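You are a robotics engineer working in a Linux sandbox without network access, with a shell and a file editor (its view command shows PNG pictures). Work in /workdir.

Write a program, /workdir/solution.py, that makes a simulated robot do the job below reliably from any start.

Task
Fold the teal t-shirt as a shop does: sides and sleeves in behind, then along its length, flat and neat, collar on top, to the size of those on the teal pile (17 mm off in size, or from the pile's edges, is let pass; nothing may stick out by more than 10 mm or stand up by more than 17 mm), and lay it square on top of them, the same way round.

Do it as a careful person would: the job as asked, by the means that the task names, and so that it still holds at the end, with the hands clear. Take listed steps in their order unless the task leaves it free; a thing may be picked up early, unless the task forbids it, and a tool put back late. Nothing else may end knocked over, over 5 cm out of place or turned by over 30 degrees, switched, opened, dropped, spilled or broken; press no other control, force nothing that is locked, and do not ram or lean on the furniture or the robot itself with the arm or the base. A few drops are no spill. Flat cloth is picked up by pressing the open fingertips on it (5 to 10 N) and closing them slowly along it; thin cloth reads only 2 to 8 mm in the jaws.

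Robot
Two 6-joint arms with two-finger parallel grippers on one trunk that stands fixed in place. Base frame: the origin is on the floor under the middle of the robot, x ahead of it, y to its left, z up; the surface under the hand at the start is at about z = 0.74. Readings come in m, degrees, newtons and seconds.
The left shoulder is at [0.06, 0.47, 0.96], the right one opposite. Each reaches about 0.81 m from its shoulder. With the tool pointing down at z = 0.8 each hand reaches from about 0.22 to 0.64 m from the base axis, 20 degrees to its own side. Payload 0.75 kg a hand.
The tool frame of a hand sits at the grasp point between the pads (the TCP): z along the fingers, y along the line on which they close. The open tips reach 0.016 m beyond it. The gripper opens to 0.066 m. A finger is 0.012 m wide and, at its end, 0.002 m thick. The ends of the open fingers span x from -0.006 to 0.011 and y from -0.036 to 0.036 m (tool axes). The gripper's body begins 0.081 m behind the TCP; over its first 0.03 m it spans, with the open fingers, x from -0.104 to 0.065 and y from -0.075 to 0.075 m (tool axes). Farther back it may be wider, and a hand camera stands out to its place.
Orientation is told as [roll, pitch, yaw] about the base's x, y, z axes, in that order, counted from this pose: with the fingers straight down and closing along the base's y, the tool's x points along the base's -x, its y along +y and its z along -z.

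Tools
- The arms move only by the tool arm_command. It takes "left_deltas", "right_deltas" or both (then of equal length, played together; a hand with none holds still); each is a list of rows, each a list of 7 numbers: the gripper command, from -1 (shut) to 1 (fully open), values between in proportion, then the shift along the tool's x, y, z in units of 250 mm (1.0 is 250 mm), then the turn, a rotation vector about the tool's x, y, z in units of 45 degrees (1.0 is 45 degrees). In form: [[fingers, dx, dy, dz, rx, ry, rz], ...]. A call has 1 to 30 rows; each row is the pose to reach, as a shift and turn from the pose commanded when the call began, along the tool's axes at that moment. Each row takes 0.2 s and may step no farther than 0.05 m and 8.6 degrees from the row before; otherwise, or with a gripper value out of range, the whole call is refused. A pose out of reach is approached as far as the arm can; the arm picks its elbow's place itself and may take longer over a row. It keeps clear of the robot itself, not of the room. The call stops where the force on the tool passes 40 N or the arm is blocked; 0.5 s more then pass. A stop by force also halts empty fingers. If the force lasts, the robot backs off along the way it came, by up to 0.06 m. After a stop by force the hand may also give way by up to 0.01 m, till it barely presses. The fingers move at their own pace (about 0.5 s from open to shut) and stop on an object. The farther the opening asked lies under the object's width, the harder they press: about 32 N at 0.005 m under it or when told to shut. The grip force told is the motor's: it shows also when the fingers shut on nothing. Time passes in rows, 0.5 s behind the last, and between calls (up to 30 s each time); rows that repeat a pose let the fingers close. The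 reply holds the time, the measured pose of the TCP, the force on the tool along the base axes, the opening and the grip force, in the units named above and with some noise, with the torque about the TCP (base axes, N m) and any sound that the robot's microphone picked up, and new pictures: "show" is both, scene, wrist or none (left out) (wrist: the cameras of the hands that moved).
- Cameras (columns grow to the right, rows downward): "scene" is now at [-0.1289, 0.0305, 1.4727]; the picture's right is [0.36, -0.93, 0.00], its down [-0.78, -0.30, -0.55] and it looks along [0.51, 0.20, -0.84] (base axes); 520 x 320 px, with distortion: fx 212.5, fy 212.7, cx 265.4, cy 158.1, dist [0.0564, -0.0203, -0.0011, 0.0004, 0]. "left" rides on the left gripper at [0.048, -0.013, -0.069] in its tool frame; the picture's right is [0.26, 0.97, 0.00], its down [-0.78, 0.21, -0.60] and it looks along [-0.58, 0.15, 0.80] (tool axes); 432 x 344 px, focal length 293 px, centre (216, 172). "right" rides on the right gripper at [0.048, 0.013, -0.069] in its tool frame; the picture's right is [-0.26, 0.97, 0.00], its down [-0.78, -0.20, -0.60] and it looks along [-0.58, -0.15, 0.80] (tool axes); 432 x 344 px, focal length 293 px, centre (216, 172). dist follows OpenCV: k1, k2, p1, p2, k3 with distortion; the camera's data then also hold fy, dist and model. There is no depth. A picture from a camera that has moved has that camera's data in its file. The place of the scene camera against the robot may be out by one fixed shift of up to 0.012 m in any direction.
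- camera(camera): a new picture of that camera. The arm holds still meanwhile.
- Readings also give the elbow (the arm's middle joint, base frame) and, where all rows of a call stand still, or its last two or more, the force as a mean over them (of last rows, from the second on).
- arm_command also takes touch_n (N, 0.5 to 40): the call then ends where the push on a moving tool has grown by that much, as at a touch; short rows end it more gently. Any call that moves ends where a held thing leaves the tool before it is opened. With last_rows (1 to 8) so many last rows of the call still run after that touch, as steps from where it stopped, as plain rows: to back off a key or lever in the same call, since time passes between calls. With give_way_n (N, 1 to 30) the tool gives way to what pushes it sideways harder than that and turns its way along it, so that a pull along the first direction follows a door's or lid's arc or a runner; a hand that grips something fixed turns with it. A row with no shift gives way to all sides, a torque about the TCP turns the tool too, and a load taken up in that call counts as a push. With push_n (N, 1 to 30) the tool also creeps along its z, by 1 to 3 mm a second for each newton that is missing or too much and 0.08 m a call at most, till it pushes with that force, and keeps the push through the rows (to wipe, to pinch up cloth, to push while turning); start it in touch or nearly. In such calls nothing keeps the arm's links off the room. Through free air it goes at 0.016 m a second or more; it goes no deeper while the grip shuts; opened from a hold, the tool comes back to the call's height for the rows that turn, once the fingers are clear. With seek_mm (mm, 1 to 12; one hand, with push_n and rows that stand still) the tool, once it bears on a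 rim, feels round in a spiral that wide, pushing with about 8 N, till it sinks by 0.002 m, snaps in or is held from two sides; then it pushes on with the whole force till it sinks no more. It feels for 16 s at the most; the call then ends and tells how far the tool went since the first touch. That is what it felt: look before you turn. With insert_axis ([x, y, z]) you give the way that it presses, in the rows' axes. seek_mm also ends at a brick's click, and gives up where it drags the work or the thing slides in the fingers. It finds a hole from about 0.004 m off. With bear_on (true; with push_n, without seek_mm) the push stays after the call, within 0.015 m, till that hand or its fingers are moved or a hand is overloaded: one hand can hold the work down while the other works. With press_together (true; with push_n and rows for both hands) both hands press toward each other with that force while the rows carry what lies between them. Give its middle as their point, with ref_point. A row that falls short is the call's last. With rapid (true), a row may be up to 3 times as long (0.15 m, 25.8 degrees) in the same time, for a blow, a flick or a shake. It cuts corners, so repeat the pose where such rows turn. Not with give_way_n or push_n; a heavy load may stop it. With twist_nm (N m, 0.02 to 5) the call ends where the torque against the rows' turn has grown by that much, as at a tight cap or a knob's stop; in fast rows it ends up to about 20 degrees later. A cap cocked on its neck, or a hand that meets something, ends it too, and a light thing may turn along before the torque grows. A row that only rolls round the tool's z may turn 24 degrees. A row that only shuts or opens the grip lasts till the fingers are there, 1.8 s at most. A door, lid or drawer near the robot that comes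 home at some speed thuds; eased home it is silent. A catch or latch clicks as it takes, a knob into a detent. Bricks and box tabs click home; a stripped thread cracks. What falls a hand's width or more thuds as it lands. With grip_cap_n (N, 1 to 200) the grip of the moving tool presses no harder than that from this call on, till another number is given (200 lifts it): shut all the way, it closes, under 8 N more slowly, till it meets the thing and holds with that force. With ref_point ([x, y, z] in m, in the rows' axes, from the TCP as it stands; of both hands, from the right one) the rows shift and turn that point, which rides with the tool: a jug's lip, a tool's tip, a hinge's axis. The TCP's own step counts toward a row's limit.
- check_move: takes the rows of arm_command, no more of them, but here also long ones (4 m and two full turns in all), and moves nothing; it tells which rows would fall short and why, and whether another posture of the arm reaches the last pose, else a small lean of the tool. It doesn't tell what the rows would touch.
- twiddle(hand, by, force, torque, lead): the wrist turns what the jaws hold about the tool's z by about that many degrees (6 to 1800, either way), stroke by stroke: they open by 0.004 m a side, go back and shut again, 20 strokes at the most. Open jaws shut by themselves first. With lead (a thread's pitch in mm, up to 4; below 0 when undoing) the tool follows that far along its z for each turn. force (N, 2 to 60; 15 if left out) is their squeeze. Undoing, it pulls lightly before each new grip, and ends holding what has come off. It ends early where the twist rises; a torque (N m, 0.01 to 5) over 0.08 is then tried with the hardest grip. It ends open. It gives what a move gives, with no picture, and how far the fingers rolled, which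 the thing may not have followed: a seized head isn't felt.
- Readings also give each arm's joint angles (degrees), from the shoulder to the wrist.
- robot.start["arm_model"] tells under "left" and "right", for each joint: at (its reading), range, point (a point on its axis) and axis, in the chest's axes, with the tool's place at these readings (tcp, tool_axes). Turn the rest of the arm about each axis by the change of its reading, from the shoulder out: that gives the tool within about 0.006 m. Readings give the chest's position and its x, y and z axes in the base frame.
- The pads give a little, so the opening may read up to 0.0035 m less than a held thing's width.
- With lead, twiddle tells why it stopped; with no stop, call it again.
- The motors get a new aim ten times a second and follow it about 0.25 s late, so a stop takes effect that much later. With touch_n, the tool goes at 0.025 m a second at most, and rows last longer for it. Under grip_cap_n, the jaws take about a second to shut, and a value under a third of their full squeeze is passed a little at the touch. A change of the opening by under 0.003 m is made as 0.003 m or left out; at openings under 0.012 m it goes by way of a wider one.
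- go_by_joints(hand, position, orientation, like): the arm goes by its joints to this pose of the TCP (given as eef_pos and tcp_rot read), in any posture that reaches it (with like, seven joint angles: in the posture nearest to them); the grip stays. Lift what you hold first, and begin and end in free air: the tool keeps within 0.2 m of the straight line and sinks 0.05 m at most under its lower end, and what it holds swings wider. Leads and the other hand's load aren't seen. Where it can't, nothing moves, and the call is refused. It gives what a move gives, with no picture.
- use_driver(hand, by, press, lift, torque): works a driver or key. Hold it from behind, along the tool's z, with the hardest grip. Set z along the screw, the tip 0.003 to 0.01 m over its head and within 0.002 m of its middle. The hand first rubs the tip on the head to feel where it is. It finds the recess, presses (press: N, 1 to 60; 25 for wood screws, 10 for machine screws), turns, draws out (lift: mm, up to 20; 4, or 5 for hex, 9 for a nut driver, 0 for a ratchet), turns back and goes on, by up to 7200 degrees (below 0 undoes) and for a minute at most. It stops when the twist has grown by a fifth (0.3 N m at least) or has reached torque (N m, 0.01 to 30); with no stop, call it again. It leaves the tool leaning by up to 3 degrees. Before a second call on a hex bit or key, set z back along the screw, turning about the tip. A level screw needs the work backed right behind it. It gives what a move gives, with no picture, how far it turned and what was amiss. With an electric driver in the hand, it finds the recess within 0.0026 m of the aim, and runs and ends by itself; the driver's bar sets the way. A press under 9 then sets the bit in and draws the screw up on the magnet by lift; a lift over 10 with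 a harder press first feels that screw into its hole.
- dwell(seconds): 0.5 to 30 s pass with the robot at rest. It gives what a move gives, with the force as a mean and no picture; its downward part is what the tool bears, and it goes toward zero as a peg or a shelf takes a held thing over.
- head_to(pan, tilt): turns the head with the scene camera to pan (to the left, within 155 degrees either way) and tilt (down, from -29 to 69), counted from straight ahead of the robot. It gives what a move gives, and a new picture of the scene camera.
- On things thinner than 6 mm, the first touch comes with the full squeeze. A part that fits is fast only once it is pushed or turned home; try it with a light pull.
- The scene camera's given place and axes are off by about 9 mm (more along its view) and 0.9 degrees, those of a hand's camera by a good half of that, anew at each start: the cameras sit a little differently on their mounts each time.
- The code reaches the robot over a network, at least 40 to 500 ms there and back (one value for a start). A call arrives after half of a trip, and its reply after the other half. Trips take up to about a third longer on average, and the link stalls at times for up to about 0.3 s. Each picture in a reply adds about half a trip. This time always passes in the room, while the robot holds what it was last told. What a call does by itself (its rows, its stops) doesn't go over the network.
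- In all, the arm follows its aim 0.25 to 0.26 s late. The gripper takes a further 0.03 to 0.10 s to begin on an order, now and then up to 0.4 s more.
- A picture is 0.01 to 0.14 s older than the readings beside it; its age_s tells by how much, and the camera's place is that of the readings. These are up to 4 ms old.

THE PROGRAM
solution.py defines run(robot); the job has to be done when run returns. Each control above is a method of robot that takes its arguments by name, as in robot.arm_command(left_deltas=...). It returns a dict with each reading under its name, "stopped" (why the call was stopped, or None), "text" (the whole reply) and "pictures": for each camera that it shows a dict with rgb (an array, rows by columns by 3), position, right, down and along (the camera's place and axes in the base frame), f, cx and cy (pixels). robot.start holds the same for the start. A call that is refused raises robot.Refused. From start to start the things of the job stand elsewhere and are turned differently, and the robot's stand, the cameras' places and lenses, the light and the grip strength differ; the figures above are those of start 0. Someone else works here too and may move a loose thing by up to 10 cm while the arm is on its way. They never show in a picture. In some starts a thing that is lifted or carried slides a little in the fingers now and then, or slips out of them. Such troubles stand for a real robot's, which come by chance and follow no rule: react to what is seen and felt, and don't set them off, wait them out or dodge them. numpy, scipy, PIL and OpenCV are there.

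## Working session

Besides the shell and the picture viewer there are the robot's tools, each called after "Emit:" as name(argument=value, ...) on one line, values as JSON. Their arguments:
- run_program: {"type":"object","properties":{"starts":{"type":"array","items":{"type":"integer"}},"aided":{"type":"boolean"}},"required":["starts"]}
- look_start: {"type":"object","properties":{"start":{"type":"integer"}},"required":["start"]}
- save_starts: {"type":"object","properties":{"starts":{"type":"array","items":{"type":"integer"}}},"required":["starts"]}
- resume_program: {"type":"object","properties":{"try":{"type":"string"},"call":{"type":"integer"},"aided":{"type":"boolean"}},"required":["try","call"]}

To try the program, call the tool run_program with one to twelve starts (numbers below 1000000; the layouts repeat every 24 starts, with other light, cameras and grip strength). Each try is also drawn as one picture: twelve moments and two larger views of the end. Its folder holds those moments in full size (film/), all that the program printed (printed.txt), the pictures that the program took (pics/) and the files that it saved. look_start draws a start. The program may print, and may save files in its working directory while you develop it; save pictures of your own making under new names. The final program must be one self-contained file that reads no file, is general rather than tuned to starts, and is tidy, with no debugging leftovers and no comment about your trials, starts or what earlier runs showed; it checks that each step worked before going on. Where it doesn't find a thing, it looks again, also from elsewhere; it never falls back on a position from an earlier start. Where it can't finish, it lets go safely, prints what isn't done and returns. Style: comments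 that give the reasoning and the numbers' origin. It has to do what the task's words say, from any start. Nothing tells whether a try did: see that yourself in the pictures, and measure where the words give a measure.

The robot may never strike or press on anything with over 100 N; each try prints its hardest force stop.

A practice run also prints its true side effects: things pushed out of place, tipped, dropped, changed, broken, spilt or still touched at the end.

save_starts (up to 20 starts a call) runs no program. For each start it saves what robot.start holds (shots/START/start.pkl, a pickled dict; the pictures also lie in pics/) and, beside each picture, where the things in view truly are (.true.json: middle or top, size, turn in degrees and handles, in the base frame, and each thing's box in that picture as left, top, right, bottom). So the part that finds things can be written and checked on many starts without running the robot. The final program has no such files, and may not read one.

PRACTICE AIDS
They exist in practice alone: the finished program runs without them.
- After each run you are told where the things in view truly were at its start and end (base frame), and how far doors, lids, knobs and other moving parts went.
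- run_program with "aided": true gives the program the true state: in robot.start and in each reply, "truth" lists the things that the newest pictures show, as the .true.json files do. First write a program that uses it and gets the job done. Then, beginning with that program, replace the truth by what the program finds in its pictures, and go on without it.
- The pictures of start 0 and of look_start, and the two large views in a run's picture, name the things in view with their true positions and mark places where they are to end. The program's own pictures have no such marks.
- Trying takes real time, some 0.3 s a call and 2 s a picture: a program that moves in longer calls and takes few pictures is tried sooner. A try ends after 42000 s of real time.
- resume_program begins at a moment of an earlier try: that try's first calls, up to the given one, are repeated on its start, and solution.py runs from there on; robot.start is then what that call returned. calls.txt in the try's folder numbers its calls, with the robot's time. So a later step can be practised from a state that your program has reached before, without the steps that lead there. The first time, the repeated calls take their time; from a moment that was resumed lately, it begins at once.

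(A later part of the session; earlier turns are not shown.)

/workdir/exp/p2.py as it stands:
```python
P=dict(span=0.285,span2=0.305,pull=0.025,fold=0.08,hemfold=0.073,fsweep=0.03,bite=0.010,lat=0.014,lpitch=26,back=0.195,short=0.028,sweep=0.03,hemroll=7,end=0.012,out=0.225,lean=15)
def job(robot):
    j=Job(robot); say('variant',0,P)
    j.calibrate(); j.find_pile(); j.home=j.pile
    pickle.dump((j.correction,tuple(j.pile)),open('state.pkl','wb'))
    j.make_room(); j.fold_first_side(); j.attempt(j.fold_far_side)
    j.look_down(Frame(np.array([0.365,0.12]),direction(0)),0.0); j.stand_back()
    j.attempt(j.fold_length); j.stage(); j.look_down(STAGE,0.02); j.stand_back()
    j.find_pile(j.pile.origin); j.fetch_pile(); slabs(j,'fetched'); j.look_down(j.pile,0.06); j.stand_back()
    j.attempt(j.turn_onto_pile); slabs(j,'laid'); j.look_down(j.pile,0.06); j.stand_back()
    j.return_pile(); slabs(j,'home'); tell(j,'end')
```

View /workdir/v/a.png

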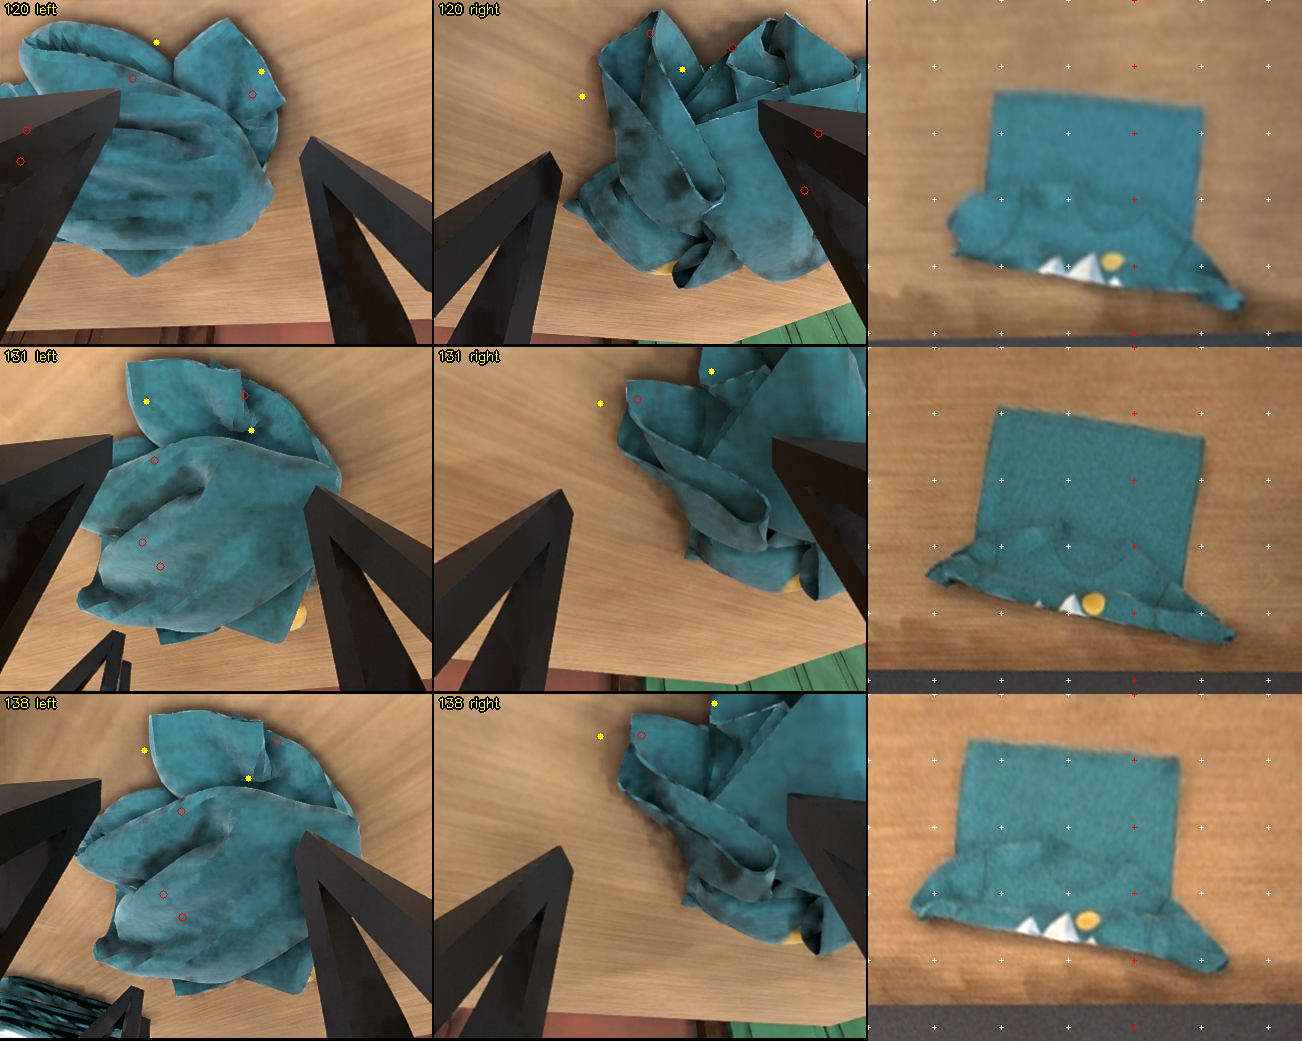

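```bash
cd /workdir && wc -l src/*.py exp/p2.py && cat src/a_base.py
```

```text
  198 src/a_base.py
  163 src/b_vision.py
  614 src/c_job.py
   79 src/z_dev.py
   11 exp/p2.py
 1065 total
"""Folds the teal t-shirt and lays it on the teal pile."""
import math
from collections import namedtuple

import cv2
import numpy as np
from scipy.optimize import least_squares
from scipy.spatial.transform import Rotation
from scipy.stats import siegelslopes

HANDS = ('left', 'right')
SIDE = {'left': 1, 'right': -1}
SHOULDER = {hand: np.array([0.06, 0.47 * SIDE[hand], 0.96]) for hand in HANDS}
TABLE = 0.74
TIP = 0.016          # the fingertips reach this far beyond the TCP
OPEN = 0.066
UP = np.array([0.0, 0.0, 1.0])

# Where a hand is to be: its fingertips, its tool axes and its opening (None keeps it).
Pose = namedtuple('Pose', 'tip axes gap', defaults=[None])


class Trouble(Exception):
    """A step did not work."""


# ---------------------------------------------------------------- geometry

def unit(v):
    return v / np.linalg.norm(v)


def heading(v):
    return math.degrees(math.atan2(v[1], v[0]))


def direction(degrees):
    return np.array([math.cos(math.radians(degrees)), math.sin(math.radians(degrees))])


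def left_of(v):
    return np.array([-v[1], v[0]])


def wrap(degrees):
    return (degrees + 180) % 360 - 180


def over(xy, height):
    """The point at this height over the table."""
    return np.array([xy[0], xy[1], TABLE + height])


def tool_axes(roll_pitch_yaw):
    return Rotation.from_euler('xyz', roll_pitch_yaw, degrees=True).as_matrix() @ np.diag([-1.0, 1.0, -1.0])


def leaned(axes, toward, degrees):
    """The same tool with its wrist leaning toward a level direction."""
    return Rotation.from_rotvec(np.append(left_of(toward), 0) * math.radians(degrees)).as_matrix() @ axes


def pitched(yaw, degrees=0.0):
    """Fingers pointing down and this far ahead; the two fingertips stay level."""
    return leaned(tool_axes([0, 0, yaw]), -direction(yaw), degrees)


def bearing(hand, point):
    return heading(np.asarray(point)[:2] - SHOULDER[hand][:2])


def posture(hand, tip, axes):
    """The span from shoulder to wrist (m), the shoulder's dip, the wrist's bend and the last joint's twist.

    From the arm model: the wrist lies 0.2 m behind the TCP, the upper arm is 0.306 m long and
    cranked by 11.3 degrees, and the forearm is 0.3 m long.
    """
    wrist = tip - (0.2 + TIP) * axes[:, 2] - SHOULDER[hand]
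    span = np.linalg.norm(wrist)
    dip = math.acos(wrist[2] / span) - math.acos(min(1.0, (0.3058 ** 2 + span ** 2 - 0.3 ** 2) / (2 * 0.3058 * span)))
    forearm = unit(wrist - 0.3058 * np.append(math.sin(dip) * unit(wrist[:2]), math.cos(dip)))
    hinge = np.cross(forearm, axes[:, 2])
    return (span, math.degrees(dip) - 11.3, math.degrees(math.acos(np.clip(forearm @ axes[:, 2], -1, 1))),
            math.degrees(math.atan2(hinge @ axes[:, 0], hinge @ axes[:, 1])))


def twist(hand, pose):
    return posture(hand, pose.tip, pose.axes)[3]


def slack(hand, tip, axes):
    """How far a pose is inside the arm's reach (m; a degree at a joint counts as a millimetre).

    The shoulder dips by 70 degrees and the wrist bends by 126; 3 degrees of each are kept in hand.
    """
    span, dip, bend, _ = posture(hand, tip, axes)
    return min(0.6 - span, 0.001 * (67 - dip), 0.001 * (123 - bend))


def reaching(hand, tip, axes, least=0.0, gap=None):
    """The pose with the least lean toward the hand's shoulder that is within reach."""
    tip = np.asarray(tip, float)
    back = -direction(bearing(hand, tip))
    # Of the poses that reach, max takes the first.
    return max((Pose(tip, leaned(axes, back, lean), gap) for lean in np.arange(least, 80, 2.0)),
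               key=lambda pose: min(slack(hand, tip, pose.axes), 0.004))


def level(hand, tip, yaw, least=0.0):
    """Tool axes that reach with the least pitch, so that both fingertips touch down together."""
    sign = 1 if abs(wrap(bearing(hand, tip) - yaw)) <= 90 else -1
    # Pressing aims some 15 mm beyond the table; of the pitches that reach there, max takes the first.
    return max((pitched(yaw, sign * pitch) for pitch in np.arange(least, 52, 2.0)),
               key=lambda axes: min(slack(hand, tip + 0.015 * axes[:, 2], axes), 0.002))


# ---------------------------------------------------------------- motion

class Arms:
    """Moves the hands along lines between poses and keeps the newest readings."""

    def __init__(self, robot):
        self.robot = robot
        self.reading = robot.start
        self.aim = {hand: self.pose(hand)._replace(gap=OPEN) for hand in HANDS}

    def pose(self, hand):
        axes = tool_axes(self.reading[hand + '_tcp_rot'])
        return Pose(np.array(self.reading[hand + '_eef_pos']) + TIP * axes[:, 2], axes)

    def tip(self, hand):
        return self.pose(hand).tip

    def holds(self, hand):
        """Shut on nothing the jaws read 0; cloth reads from 1 mm, a big wad still under 20 mm."""
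        return 0.0008 < self.reading[hand + '_finger_gap'] < 0.02

    def move(self, *stations, step=0.048, turn=8.4, **options):
        """Goes through the stations, each {hand: Pose}, by at most step (m) and turn (degrees) a row."""
        hands = list(stations[0])
        rows = {hand: [self.aim[hand]] for hand in hands}
        for station in stations:
            legs = {hand: self._leg(hand, rows[hand][-1], station[hand]) for hand in hands}
            count = max(1, *(math.ceil(max(length / step, angle / turn)) for length, angle, _ in legs.values()))
            for hand in hands:
                rows[hand] += [legs[hand][2](i / count) for i in range(1, count + 1)]
        show = options.pop('show', 'none')
        total = len(rows[hands[0]]) - 1
        # A call takes 30 rows; the fast turns of free moves are kept under half a turn a call.
        most = 30 if 'push_n' in options else 21
        for first in range(0, total, most):
            last = min(first + most, total)
            deltas = {hand + '_deltas': [self._row(rows[hand][first], pose) for pose in rows[hand][first + 1:last + 1]]
                      for hand in hands}
            self.reading = self.robot.arm_command(**deltas, **options, show=show if last == total else 'none')
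            cut_short = self.reading['stopped'] or 'out of reach' in self.reading['text']
            for hand in hands:
                self.aim[hand] = rows[hand][last]
                if cut_short or 'push_n' in options:
                    # Such a call ends elsewhere than its rows say, and the next one counts from there.
                    self.aim[hand] = self.pose(hand)._replace(gap=self.aim[hand].gap)
            if cut_short:
                return False
        return True

    def free(self, hand, pose):
        """Gets a hand that was stopped back to a pose in free air: up and open first, then by its joints."""
        stuck = self.pose(hand)
        self.move({hand: Pose(stuck.tip - 0.03 * stuck.axes[:, 2] + 0.08 * UP, stuck.axes, OPEN)})
        angles = Rotation.from_matrix(pose.axes @ np.diag([-1.0, 1.0, -1.0])).as_euler('xyz', degrees=True)
        self.reading = self.robot.go_by_joints(hand=hand, position=(pose.tip - TIP * pose.axes[:, 2]).tolist(),
                                               orientation=angles.tolist(), like=[0, 0, 0, 90, 0, 60, 0])
        self.aim[hand] = pose
        if self.reading['stopped']:
            raise Trouble('a hand is stuck')

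    @staticmethod
    def _leg(hand, start, end):
        """Length, turn and course of the straight way of the TCP between two poses."""
        begin = start.tip - TIP * start.axes[:, 2]
        shift = end.tip - TIP * end.axes[:, 2] - begin
        spin = Rotation.from_matrix(start.axes.T @ end.axes).as_rotvec()
        turn = twist(hand, start) - twist(hand, end) + bearing(hand, end.tip) - bearing(hand, start.tip)
        if abs(turn) > 120 and turn * (start.axes @ spin)[2] < 0:
            spin *= 1 - 2 * math.pi / np.linalg.norm(spin)      # the short way round would pass the joint's end
        opening = 0.0 if end.gap is None else end.gap - start.gap

        def at(share):
            axes = start.axes @ Rotation.from_rotvec(spin * share).as_matrix()
            return Pose(begin + shift * share + TIP * axes[:, 2], axes, start.gap + opening * share)
        return np.linalg.norm(shift), math.degrees(np.linalg.norm(spin)), at

    @staticmethod
    def _row(origin, pose):
        shift = origin.axes.T @ (pose.tip - origin.tip - TIP * (pose.axes - origin.axes)[:, 2])
        spin = Rotation.from_matrix(origin.axes.T @ pose.axes).as_rotvec(degrees=True)
        return [float(v) for v in (np.clip(2 * pose.gap / OPEN - 1, -1, 1), *(shift / 0.25), *(spin / 45))]
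```

```bash
cd /workdir && cat src/b_vision.py
```

```text
# ---------------------------------------------------------------- pictures

class View:
    """A picture with its camera, corrected by a turn and a shift in the camera's own axes."""

    def __init__(self, picture, correction=np.zeros(6)):
        self.picture = picture
        self.rgb = np.asarray(picture['rgb'], np.float32)
        axes = np.column_stack([picture['right'], picture['down'], picture['along']])
        self.eye = np.array(picture['position']) + axes @ correction[3:]
        self.axes = axes @ Rotation.from_rotvec(correction[:3]).as_matrix()

    def pixels(self, points):
        p = self.picture
        local = (points - self.eye) @ self.axes
        depth = np.maximum(local[..., 2], 1e-3)
        x, y = np.clip(local[..., 0] / depth, -2, 2), np.clip(local[..., 1] / depth, -2, 2)
        k1, k2, p1, p2, k3 = p.get('dist', (0, 0, 0, 0, 0))
        r2 = x * x + y * y
        radial = np.maximum(1 + r2 * (k1 + r2 * (k2 + r2 * k3)), 0.8)
        u = x * radial + 2 * p1 * x * y + p2 * (r2 + 2 * x * x)
        v = y * radial + 2 * p2 * x * y + p1 * (r2 + 2 * y * y)
        return np.stack([u * p['f'] + p['cx'], v * p.get('fy', p['f']) + p['cy']], -1)

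    def colours(self, grid, height):
        """The picture laid out on a grid of (x, y) places at this height; black where it ends."""
        points = np.concatenate([grid, np.full(grid.shape[:2] + (1,), TABLE + height)], -1)
        at = self.pixels(points).astype(np.float32)
        return cv2.remap(self.rgb, at[..., 0], at[..., 1], cv2.INTER_LINEAR)

    def patches(self, grid, height, without=None):
        """The outlines of the teal patches on a grid, as (x, y) points, largest first.

        What the solid with the corners `without` covers in the picture is left out.
        """
        cell = grid[1, 0, 0] - grid[0, 0, 0]
        teal = tealness(self.colours(grid, height))
        if without is not None:
            rays = without - self.eye
            cover = self.eye[:2] + rays[:, :2] * ((TABLE + height - self.eye[2]) / rays[:, 2:])
            cells = np.round((cover - grid[0, 0]) / cell).astype(np.int32)[:, ::-1]
            cv2.fillConvexPoly(teal, cv2.convexHull(np.ascontiguousarray(cells)), -1.0)
        sure = cv2.morphologyEx((teal > 0.07).astype(np.uint8), cv2.MORPH_OPEN, np.ones((3, 3)))
        # The edge lies half way from wood to cloth; the grey robot does too, so only next to sure cloth.
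        mask = (cv2.dilate(sure, np.ones((5, 5))) > 0) & (teal > -0.03)
        contours, _ = cv2.findContours(mask.astype(np.uint8), cv2.RETR_EXTERNAL, cv2.CHAIN_APPROX_NONE)
        contours = sorted(contours, key=cv2.contourArea, reverse=True)
        return [grid[c[:, 0, 1], c[:, 0, 0]] for c in contours if cv2.contourArea(c) * cell ** 2 > 1e-4]


def grid_round(centre, reach, cell):
    """Places (x, y) in rows and columns, out to reach on each side of centre."""
    xs, ys = (np.arange(c - r, c + r, cell) for c, r in zip(centre, np.broadcast_to(reach, 2)))
    return np.stack(np.meshgrid(xs, ys, indexing='ij'), -1)


def tealness(rgb):
    """About +0.2 on the cloth, -0.25 on wood and 0 on the robot, in light and in shadow."""
    return (np.minimum(rgb[..., 1], rgb[..., 2]) - rgb[..., 0]) / (rgb.sum(-1) + 10)


def area(outline):
    return cv2.contourArea(cv2.convexHull(outline.astype(np.float32)))


def farthest(points, way, band=0.002):
    """The middle of the points that lie farthest along a direction."""
    along = points @ way
    return points[along >= along.max() - band].mean(0)


def edge(outline, outward, middle, reach):
    """A point on the outline's straight edge and its normal, from the stretch within reach of middle."""
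    along = left_of(outward)
    places = (outline - middle) @ along
    rim = [farthest(outline[near], outward, 0.001) for near in
           (np.abs(places - place) < 0.003 for place in np.arange(-reach, reach, 0.005)) if near.any()]
    if len(rim) < 8:
        raise Trouble('an edge of the shirt is not in view')
    x, y = ((np.array(rim) - middle) @ np.column_stack([along, outward])).T
    slope, offset = siegelslopes(y, x)          # by medians first, so a hand before the edge does no harm
    close = np.abs(y - offset - slope * x) <= max(0.005, np.median(np.abs(y - offset - slope * x)))
    slope, offset = np.polyfit(x[close], y[close], 1)
    return middle + offset * outward, unit(outward - slope * along)


def printed_area(view, outline, height):
    """How much of what lies well within an outline is not teal (m2)."""
    grid = grid_round((outline.min(0) + outline.max(0)) / 2, np.ptp(outline, axis=0) / 2 + 0.01, 0.002)
    inside = np.zeros(grid.shape[:2], np.uint8)
    cv2.fillPoly(inside, [np.ascontiguousarray(np.round((outline - grid[0, 0]) / 0.002).astype(np.int32)[:, ::-1])], 1)
    return np.sum((cv2.erode(inside, np.ones((15, 15))) > 0) & (tealness(view.colours(grid, height)) < 0.04)) * 0.002 ** 2


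def white_hills(view, outline, height):
    """The places (4 mm2 each) of each print of white hills, 55 cm2 in size, that lies within an outline."""
    grid = grid_round((outline.min(0) + outline.max(0)) / 2, np.ptp(outline, axis=0) / 2 + 0.05, 0.002)
    inside = np.zeros(grid.shape[:2], np.uint8)
    cells = np.round((outline - grid[0, 0]) / 0.002).astype(np.int32)[:, ::-1]
    cv2.fillConvexPoly(inside, cv2.convexHull(np.ascontiguousarray(cells)), 1)
    rgb = view.colours(grid, height)
    # In blue light the white is twice as bright as the cloth, the wood and the print's yellow.
    cloth, white = np.percentile(rgb[inside > 0, 2], (50, 97))
    _, labels = cv2.connectedComponents((rgb[..., 2] > (cloth + white) / 2).astype(np.uint8))
    sizes = np.bincount(labels[inside > 0])
    found = [grid[(labels == label) & (tealness(rgb) < 0.09)] for label in np.flatnonzero(sizes > 600) if label]
    return [hills for hills in found if 800 < len(hills) < 2000]


def visible_tip(pose):
    """The last 5 mm of the fingers are too thin for the scene camera; their middle lies at tool x = 2.5 mm."""
    return pose.tip + pose.axes @ np.array([0.0025, 0.0, -0.005])


def fingertip_pixel(view, empty, pose):
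    """Where the shut fingers end in a scene picture, or None; empty is that picture without the hands."""
    expected, behind = view.pixels(np.array([visible_tip(pose), pose.tip - 0.03 * pose.axes[:, 2]]))
    pointing = unit(expected - behind)
    offsets = np.stack(np.meshgrid(*[np.arange(-16, 16, 0.2)] * 2), -1)
    at = (expected + offsets).astype(np.float32)
    now, before = (cv2.remap(v.rgb, at[..., 0], at[..., 1], cv2.INTER_LINEAR) for v in (view, empty))
    if np.mean(tealness(before) < -0.05) < 0.9:
        return None
    ratio = now[..., 0] / (before[..., 0] + 1)
    # Half way from the wood's brightness to the black fingers'.
    dark = ratio < (np.percentile(ratio, 75) + np.percentile(ratio, 3)) / 2
    count, labels, stats, _ = cv2.connectedComponentsWithStats(dark.astype(np.uint8))
    if count < 2 or np.percentile(ratio, 3) > 0.55:
        return None
    end = farthest(offsets[labels == 1 + np.argmax(stats[1:, cv2.CC_STAT_AREA])], pointing, 0.8)
    return expected + end if np.abs(end).max() < 13 else None


def scene_correction(picture, tips, pixels):
    """The camera's turn and shift that bring the fingertips to their pixels.

    The residuals are weighed by what is stated of them: the arms read to about a pixel, and the
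    camera is off by about 0.9 degrees and, with its fixed shift, by about 12 mm.
    """
    spread = np.array([math.radians(0.7)] * 3 + [0.009] * 3)

    def residuals(scaled):
        return np.append(View(picture, scaled * spread).pixels(tips) - pixels, scaled)
    return least_squares(residuals, np.zeros(6), loss='soft_l1', f_scale=2.0).x * spread


def wrist_correction(pictures, pose):
    """The hand camera's shift across its view that puts the shut fingertips at their peak in its pictures."""
    # The fingers ride with the camera, so they alone are dark in every picture.
    bright = cv2.GaussianBlur(np.max([np.asarray(p['rgb'], np.float32).max(-1) for p in pictures], 0), (0, 0), 1.0)
    view = View(pictures[-1])
    peak = pose.tip + 0.0085 * pose.axes[:, 0]      # the corner of the fingers' end that faces the camera
    expected = view.pixels(peak)
    u, v = np.round(expected).astype(int)
    window = bright[v - 60:v + 70, u - 70:u + 70].astype(np.uint8)
    dark = cv2.threshold(window, 0, 1, cv2.THRESH_BINARY_INV | cv2.THRESH_OTSU)[1]
    _, labels, stats, _ = cv2.connectedComponentsWithStats(dark)
    rows, columns = np.nonzero(labels == 1 + np.argmax(stats[1:, cv2.CC_STAT_AREA]))
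    found = farthest(np.column_stack([columns + u - 70, rows + v - 60]), np.array([0, -1]), 2)
    depth = (peak - view.eye) @ view.axes[:, 2]
    return np.array([0, 0, 0, *((expected - found) * depth / view.picture['f']), 0])
```

```bash
cd /workdir && sed -n 1,330p src/c_job.py
```

```text
# ---------------------------------------------------------------- the job

PILE_WIDTH, PILE_LENGTH, PILE_HEIGHT = 0.189, 0.229, 0.062
HALF_BODY, SHIRT_LENGTH = 0.1625, 0.44
RIGHT_CAMERA = np.array([0.048, 0.013, -0.069])
RIGHT_CAMERA_AXES = np.array([[-0.26, 0.97, 0.0], [-0.78, -0.2, -0.6], [-0.58, -0.15, 0.8]])

# A corner to pinch: where the scene camera sees it, the direction in which it is the outermost bit,
# the way from it to the middle of the grip, the direction of the outer finger, how the hand stands,
# the height of its outline, the most that the jaws may read, and whether it is a rounded right angle.
Corner = namedtuple('Corner', 'place outward inset outer yaw pitch roll opening height thickest shape',
                    defaults=[0.0, 0.0, 0.04, 0.004, 0.02, 'pointed'])


class Frame(namedtuple('Frame', 'origin along')):
    """A level frame; `across` points to the left of `along`."""

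    @property
    def across(self):
        return left_of(self.along)

    def at(self, along, across):
        return self.origin + along * self.along + across * self.across

    def of(self, points):
        return (np.asarray(points)[..., :2] - self.origin) @ np.column_stack([self.along, self.across])

    def turn_to(self, other):
        return wrap(heading(other.along) - heading(self.along))

    def near(self, other, distance, degrees):
        return np.linalg.norm(self.origin - other.origin) < distance and abs(self.turn_to(other)) < degrees

    def moved(self, along, across=0.0, turn=0.0):
        return Frame(self.at(along, across), direction(heading(self.along) + turn))

    def rim(self, outline, side, places):
        """How far the outline reaches to the left (side 1) or right (side -1) at these places along the frame."""
        along, across = self.of(outline).T
        return np.array([np.max(side * across[np.abs(along - place) < 0.005], initial=0.0) for place in places])

    def toward(self, other, share):
        return Frame(self.origin + (other.origin - self.origin) * share,
                     direction(heading(self.along) + self.turn_to(other) * share))


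# Side by side where both hands reach them: the folded shirt before it is turned over, and the pile.
STAGE = Frame(np.array([0.36, 0.1]), direction(-15))
BENCH = Frame(np.array([0.375, -0.19]), direction(0))


def print_frame(hills):
    """The frame of a folded shirt, toward its collar, by its print.

    On the pile's shirts the hills lie 50 mm behind the middle. They taper toward the collar, and
    their long axis is 1.9 degrees off the shirt's width.
    """
    middle = hills.mean(0)
    up = np.linalg.svd(hills - middle, full_matrices=False)[2][1]
    along = direction(heading(up * np.sign(np.sum(((hills - middle) @ up) ** 3))) + 1.9)
    return Frame(middle + 0.05 * along, along)


def pile_corners(pile, margin=0.0):
    return np.array([pile.at(a * (PILE_LENGTH / 2 + margin), b * (PILE_WIDTH / 2 + margin)) for a in (-1, 1) for b in (-1, 1)])


class Job:
    def __init__(self, robot):
        self.robot = robot
        self.arms = Arms(robot)
        self.correction = {camera: np.zeros(6) for camera in ('scene', *HANDS)}
        self.pile = self.home = None
        self.laid = None        # once the shirt lies on the pile: the pile's frame within that of the shirt's print
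        self.way = []           # the stations through which the cloth was carried since it was pinched

    # ---- looking

    def view(self, camera):
        return View(self.arms.reading['pictures'][camera], self.correction[camera])

    def look_down(self, frame, height):
        """The right hand's view from 0.37 m straight above, with the frame's length between the open fingers."""
        aimed = np.column_stack([np.append(frame.along, 0), np.append(-frame.across, 0), -UP])
        axes = aimed @ Rotation.from_matrix(RIGHT_CAMERA_AXES).as_matrix()
        station = {'right': Pose(over(frame.origin, height + 0.37) - axes @ (RIGHT_CAMERA - TIP * UP), axes, OPEN)}
        self.arms.move(station, station)
        self.arms.move(self.against_trail(station), show='wrist')
        return self.view('right')

    def stand_back(self, *before, hands=HANDS):
        """Takes the hands up and aside, where they hide neither the shirt nor the pile."""
        aside = {h: Pose(np.array([0.3, 0.45 * SIDE[h], 1.12]), pitched(-20 * SIDE[h], 25), OPEN) for h in hands}
        if self.arms.move(*before, aside, show='scene'):
            return
        for hand in hands:
            self.arms.free(hand, aside[hand])
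        self.arms.move(aside, show='scene')

    def shirt(self, height=0.005):
        """The shirt's outline in the newest scene picture."""
        pile = np.array([over(corner, z) for corner in pile_corners(self.pile, 0.02) for z in (0, PILE_HEIGHT)])
        patches = self.view('scene').patches(grid_round((0.56, -0.2), (0.36, 0.65), 0.002), height, pile)
        if not patches or area(patches[0]) < 0.008:
            raise Trouble('the shirt is not in view')
        return patches[0]

    def calibrate(self):
        """Finds how the cameras sit, by showing them the shut fingertips at places all over the table."""
        self.stand_back()
        self.arms.reading = self.robot.head_to(pan=-15, tilt=47)
        empty = self.view('scene')
        tips, pixels, close_ups = [], [], {hand: [] for hand in HANDS}
        for places in (((0.27, 0.22), (0.27, -0.15)), ((0.42, 0.2), (0.45, -0.2)), ((0.58, 0.15), (0.6, -0.2)),
                       ((0.55, 0.03), (0.66, -0.42)), ((0.27, 0.05), (0.6, -0.6))):
            station = {h: reaching(h, over(place, 0.12), pitched(-70 * SIDE[h], 30), gap=0.0)
                       for h, place in zip(HANDS, places)}
            self.arms.move(station, station, show='both')
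            for hand in HANDS:
                close_ups[hand].append(self.arms.reading['pictures'][hand])
                pixel = fingertip_pixel(self.view('scene'), empty, self.arms.pose(hand))
                if pixel is not None:
                    tips.append(visible_tip(self.arms.pose(hand)))
                    pixels.append(pixel)
        if tips:
            self.correction['scene'] = scene_correction(empty.picture, np.array(tips), np.array(pixels))
        for hand in HANDS:
            self.correction[hand] = wrist_correction(close_ups[hand], self.arms.pose(hand))
        self.stand_back()

    def folded(self, height, near=None):
        """The frame of the folded shirt nearest to a place, or else of the one that is best centred on its print."""
        view = self.view('scene')
        found = [(print_frame(hills), outline.mean(0) if near is None else near)
                 for outline in view.patches(grid_round((0.5, -0.2), (0.36, 0.65), 0.002), height) if area(outline) > 0.015
                 for hills in white_hills(view, outline, height)]
        found = [(np.linalg.norm(frame.origin - place), frame) for frame, place in found]
        if not found or min(found)[0] > 0.15:
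            raise Trouble('no folded shirt with its print on top is in view')
        return min(found)[1]

    def find_pile(self, near=None):
        if self.laid is None:
            self.pile = self.folded(PILE_HEIGHT - 0.003, near)
        else:
            top = self.folded(PILE_HEIGHT + 0.018, near)
            self.pile = Frame(top.at(*self.laid.origin), direction(heading(top.along) + heading(self.laid.along)))

    # ---- gripping

    @staticmethod
    def grip_axes(hand, corner, place, extra_roll):
        return leaned(level(hand, over(place, 0.002), corner.yaw, abs(corner.pitch)), corner.outer, corner.roll + extra_roll)

    def corner_close_up(self, hand, corner):
        """The corner as the hand's own camera sees it, or None."""
        window = 0.05 if corner.shape == 'rounded' else 0.035
        patches = self.view(hand).patches(grid_round(corner.place, 0.07, 0.001), corner.height)
        if corner.shape == 'rounded':
            inside = tuple(corner.place - 0.03 * corner.outward)
            patches = sorted(patches, key=lambda p: cv2.pointPolygonTest(p.astype(np.float32), inside, True))[-1:]
        near = [p[np.linalg.norm(p - corner.place, axis=1) < window] for p in patches]
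        if not any(len(p) for p in near):
            return None
        near = np.concatenate(near)
        if corner.shape == 'rounded':
            sides = [direction(heading(corner.outward) + turn) for turn in (-45, 45)]
            found = sum((near @ side).max() * side for side in sides)
        else:
            found = farthest(near, corner.outward)
        return found if np.linalg.norm(found - corner.place) < window - 0.004 else None

    def pinch(self, corners, hover=0.035, via=()):
        """Pinches corners off the table, {hand: Corner}, and tells where they lay; a hand that misses aims anew."""
        arms = self.arms
        corners, places = dict(corners), {}
        self.way = []
        for attempt, extra_roll in enumerate((0, 4, -3, 7)):
            def above(height, gap):
                return {h: Pose(over(c.place + c.inset, height), self.grip_axes(h, c, c.place + c.inset, extra_roll), gap)
                        for h, c in corners.items()}
            if not arms.move(*([*via, above(hover + 0.04, OPEN)] if attempt == 0 else []), above(hover + 0.007, OPEN), show='wrist'):
                raise Trouble('a corner cannot be reached')
            for hand, corner in corners.items():
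                found = self.corner_close_up(hand, corner)
                if found is None:
                    raise Trouble('a corner is not where it was seen')
                corners[hand] = corner._replace(place=found)
            # The soft joints trail their aim by millimetres: take that out on the way down, twice.
            for height in (0.024, 0.011):
                station = {}
                for hand, corner in corners.items():
                    aim = over(corner.place + corner.inset, height) - 0.9 * (arms.tip(hand) - arms.aim[hand].tip)
                    axes = self.grip_axes(hand, corner, aim[:2], extra_roll)
                    # Pressing goes on along the fingers, by about 8 mm.
                    station[hand] = Pose(aim - np.append(0.008 * axes[:2, 2], 0), axes, corner.opening)
                arms.move(station, show='wrist' if height < 0.02 else 'none')
            # Press, then close along the table; a hair's shift in each row keeps it to its 0.2 s.
            closing = [{h: Pose(p.tip + 0.0006 * (i % 2 == 0) * p.axes[:, 0], p.axes, share * p.gap) for h, p in station.items()}
                       for i, share in enumerate((0.6, 0.2, 0, 0, 0))]
            arms.move(*[station] * 3, *closing, push_n=min(6 + attempt, 8), show='both')
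            places.update({hand: corner.place for hand, corner in corners.items()})
            for hand, corner in list(corners.items()):
                if not arms.holds(hand):
                    corners[hand] = corner._replace(inset=corner.inset - 0.003 * corner.outer)
                elif arms.reading[hand + '_finger_gap'] > corner.thickest and attempt < 2:
                    corners[hand] = corner._replace(inset=corner.inset + 0.004 * corner.outer)
                else:
                    del corners[hand]
            if not corners:
                return places
            # Opening wide on the table would drag the cloth along.
            arms.move(*({h: Pose(arms.aim[h].tip + rise * UP, arms.aim[h].axes, 0.013) for h in corners} for rise in (0.01, 0.04)))
        raise Trouble('the cloth does not come into the fingers')

    def carry(self, *stations, **options):
        """Moves with cloth in the hands and checks that it is still there."""
        self.way += [{h: self.arms.aim[h] for h in stations[0]}, *stations]
        done = self.arms.move(*stations, **options)
        if not all(self.arms.holds(hand) for hand in stations[0]):
            raise Trouble('the cloth slipped out of the fingers')
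        if not done:
            raise Trouble('a move was cut short')

    def against_trail(self, station):
        """The station, aimed beyond by as much as the soft joints now trail their aim."""
        return {h: reaching(h, p.tip - 0.9 * (self.arms.tip(h) - self.arms.aim[h].tip), p.axes, gap=p.gap)
                for h, p in station.items()}

    def let_go(self, **sweeps):
        """Opens a little, brushes each hand's pinched end flat by its sweep, and stands back."""
        self.way = []
        held = dict(self.arms.aim)
        self.stand_back(*({h: reaching(h, p.tip + np.append(sweeps.get(h, np.zeros(2)) * share + [0, aside * SIDE[h]], rise), p.axes, gap=gap)
                           for h, p in held.items()}
                          for share, rise, aside, gap in ((0, 0.001, 0, 0.012), (0.5, 0.002, 0, 0.025), (1, 0.004, 0, None),
                                                          (1, 0.07, 0, None), (1, 0.14, 0.06, None))))

    def put_down(self):
        """After a mishap: takes what is still held back the way it came, and lets go."""
        if self.way and any(self.arms.holds(hand) for hand in HANDS):
            reached = np.argmin([sum(np.linalg.norm(p.tip - self.arms.tip(h)) for h, p in station.items()) for station in self.way])
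            self.arms.move(*({h: reaching(h, p.tip + 0.02 * UP, p.axes) for h, p in station.items()}
                             for station in self.way[reached::-1]), step=0.035)
        self.let_go()

    def attempt(self, step, tries=3):
        """Does a step; after a mishap it puts the cloth down and begins the step again with a new look."""
        for left in reversed(range(tries)):
            try:
                return step()
            except Trouble as trouble:
                say('MISHAP', step.__name__, trouble)
                self.put_down()
                if not left:
                    raise

    # ---- the steps

    def spread(self, ways=(140, -100)):
        """Lifts the heap by its outermost bits, shakes it out and draws it onto the table."""
        heap = self.shirt(0.01)
        corners = {}
        for hand, outward in zip(HANDS, map(direction, ways)):
            place = farthest(heap, outward)
            inward = unit(heap.mean(0) - place)
            yaw = bearing(hand, place)
            corners[hand] = Corner(place, outward, 0.018 * inward, -inward, yaw, pitch=14, opening=0.055)
        self.pinch(corners, hover=0.06)

        def apart(x, half, height, pitch, yaw=50, y=0.0, turn=0):
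            return {h: reaching(h, over((x, y) + SIDE[h] * half * direction(90 + turn), height),
                                pitched(turn - SIDE[h] * yaw, pitch)) for h in HANDS}
        off = {h: Pose(self.arms.tip(h) + [0, 0.01 * SIDE[h], 0.09], self.arms.aim[h].axes) for h in HANDS}
        self.carry(off, apart(0.458, 0.18, 0.42, 50), apart(0.458, 0.216, 0.42, 50))
        shakes = [apart(0.458, 0.206, 0.5, 50), apart(0.458, 0.186, 0.36, 50)] * 2
        self.carry(*shakes, apart(0.458, 0.206, 0.42, 50), apart(0.458, 0.216, 0.42, 50), step=0.149, turn=25, rapid=True)
        self.carry(apart(0.635, 0.214, 0.33, 58, 35, 0.012, -12), apart(0.393, 0.218, 0.055, 20, 50, 0.063, -12),
                   apart(0.315, 0.219, 0.017, 15, 50, 0.08, -12))
        self.let_go()

    def pinch_open_side(self):
        """Takes the right cuff and hem corner of the shirt that lies spread, hem away from the robot."""
        outline = self.shirt()
        hem_left, hem_right = farthest(outline, direction(28)), farthest(outline, direction(-52))
        if abs(np.linalg.norm(hem_left - hem_right) - 2 * HALF_BODY) > 0.03:
            raise Trouble('the shirt did not come open')
        leftward = unit(hem_left - hem_right)
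        ahead = -left_of(leftward)
        outward = unit(farthest(outline, -leftward) - (hem_right - 0.22 * ahead + 0.05 * leftward))
        cuff = farthest(outline, outward)
        self.pinch({'left': Corner(cuff, outward, -0.006 * outward, outward, bearing('left', cuff), pitch=14,
                                   opening=0.034, thickest=0.0045),
                    'right': Corner(hem_right, unit(ahead - leftward), 0.007 * leftward - 0.014 * ahead, -leftward, 20)},
                   via=[{'left': reaching('left', over((0.30, 0.0), 0.16), pitched(-60), 15),
                         'right': reaching('right', over((0.52, -0.2), 0.16), pitched(25), 15)}])
        self.carry({h: Pose(self.arms.tip(h) + 0.055 * UP, self.arms.aim[h].axes) for h in HANDS},
                   {'left': reaching('left', over((0.31, 0.03), 0.24), pitched(-66), 25),
                    'right': reaching('right', over((0.56, -0.14), 0.18), pitched(0), 25)}, step=0.045)

    def lay_crosswise(self):
        """Hangs the shirt by one side's cuff and hem corner and draws it across the table."""
        def hanging(x, height, lean=0, hem_ahead=0.0, hem_lower=0.083, twist=0, span=P['span']):
            half = math.sqrt(span ** 2 - hem_lower ** 2) / 2
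            return {'left': reaching('left', over((x, 0.01 + half), height), pitched(twist - 75), lean),
                    'right': reaching('right', over((x + hem_ahead, 0.01 - half), height - hem_lower), pitched(-60), lean)}
        self.carry(hanging(0.46, 0.40, 25, 0.03), hanging(0.50, 0.52, 45), step=0.045)
        # A twist of the cuff lets the shoulders swing open where they still lie over the back.
        self.carry(hanging(0.50, 0.52, 45, twist=80), hanging(0.50, 0.52, 45), show='scene')
        self.carry(hanging(0.70, 0.51, 60), hanging(0.70, 0.47, 60), step=0.04)
        self.carry(hanging(0.48, 0.33, 25, 0.015, 0.08, span=P['span2']), hanging(0.25, 0.19, 0, 0.025, 0.072, span=0.32), step=0.04, show='scene')

    def fold_near_side(self):
        """Lays the side that still hangs from the hands over onto the shirt's back."""
        middle = (self.arms.tip('left') + self.arms.tip('right'))[:2] / 2
        point, normal = edge(self.shirt(), np.array([1.0, 0.0]), middle + [0.22, -0.06], 0.08)
        frame = Frame(point - HALF_BODY * normal, -left_of(normal))
        along = frame.of(middle)[0]
        fold, cuff, hem = 0.096, 0.225, 0.142

        def sides(at_cuff, at_hem):
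            return {'left': reaching('left', over(frame.at(along - 0.1575, at_cuff[0]), at_cuff[1]), pitched(-90)),
                    'right': reaching('right', over(frame.at(along + 0.1575, at_hem[0]), at_hem[1]), pitched(-80))}
        self.carry(sides((-fold - 0.02, cuff - fold), (-fold - 0.005, hem - fold + 0.005)),
                   sides((-fold + 0.04, 0.8 * (cuff - fold)), (-fold + 0.015, hem - fold)),
                   sides((cuff - 2 * fold, 0.016), (hem - 2 * fold, 0.014)), step=0.03, show='both')
        self.let_go(left=0.012 * frame.across, right=0.012 * frame.across)

    def press(self, stations, push, step):
```

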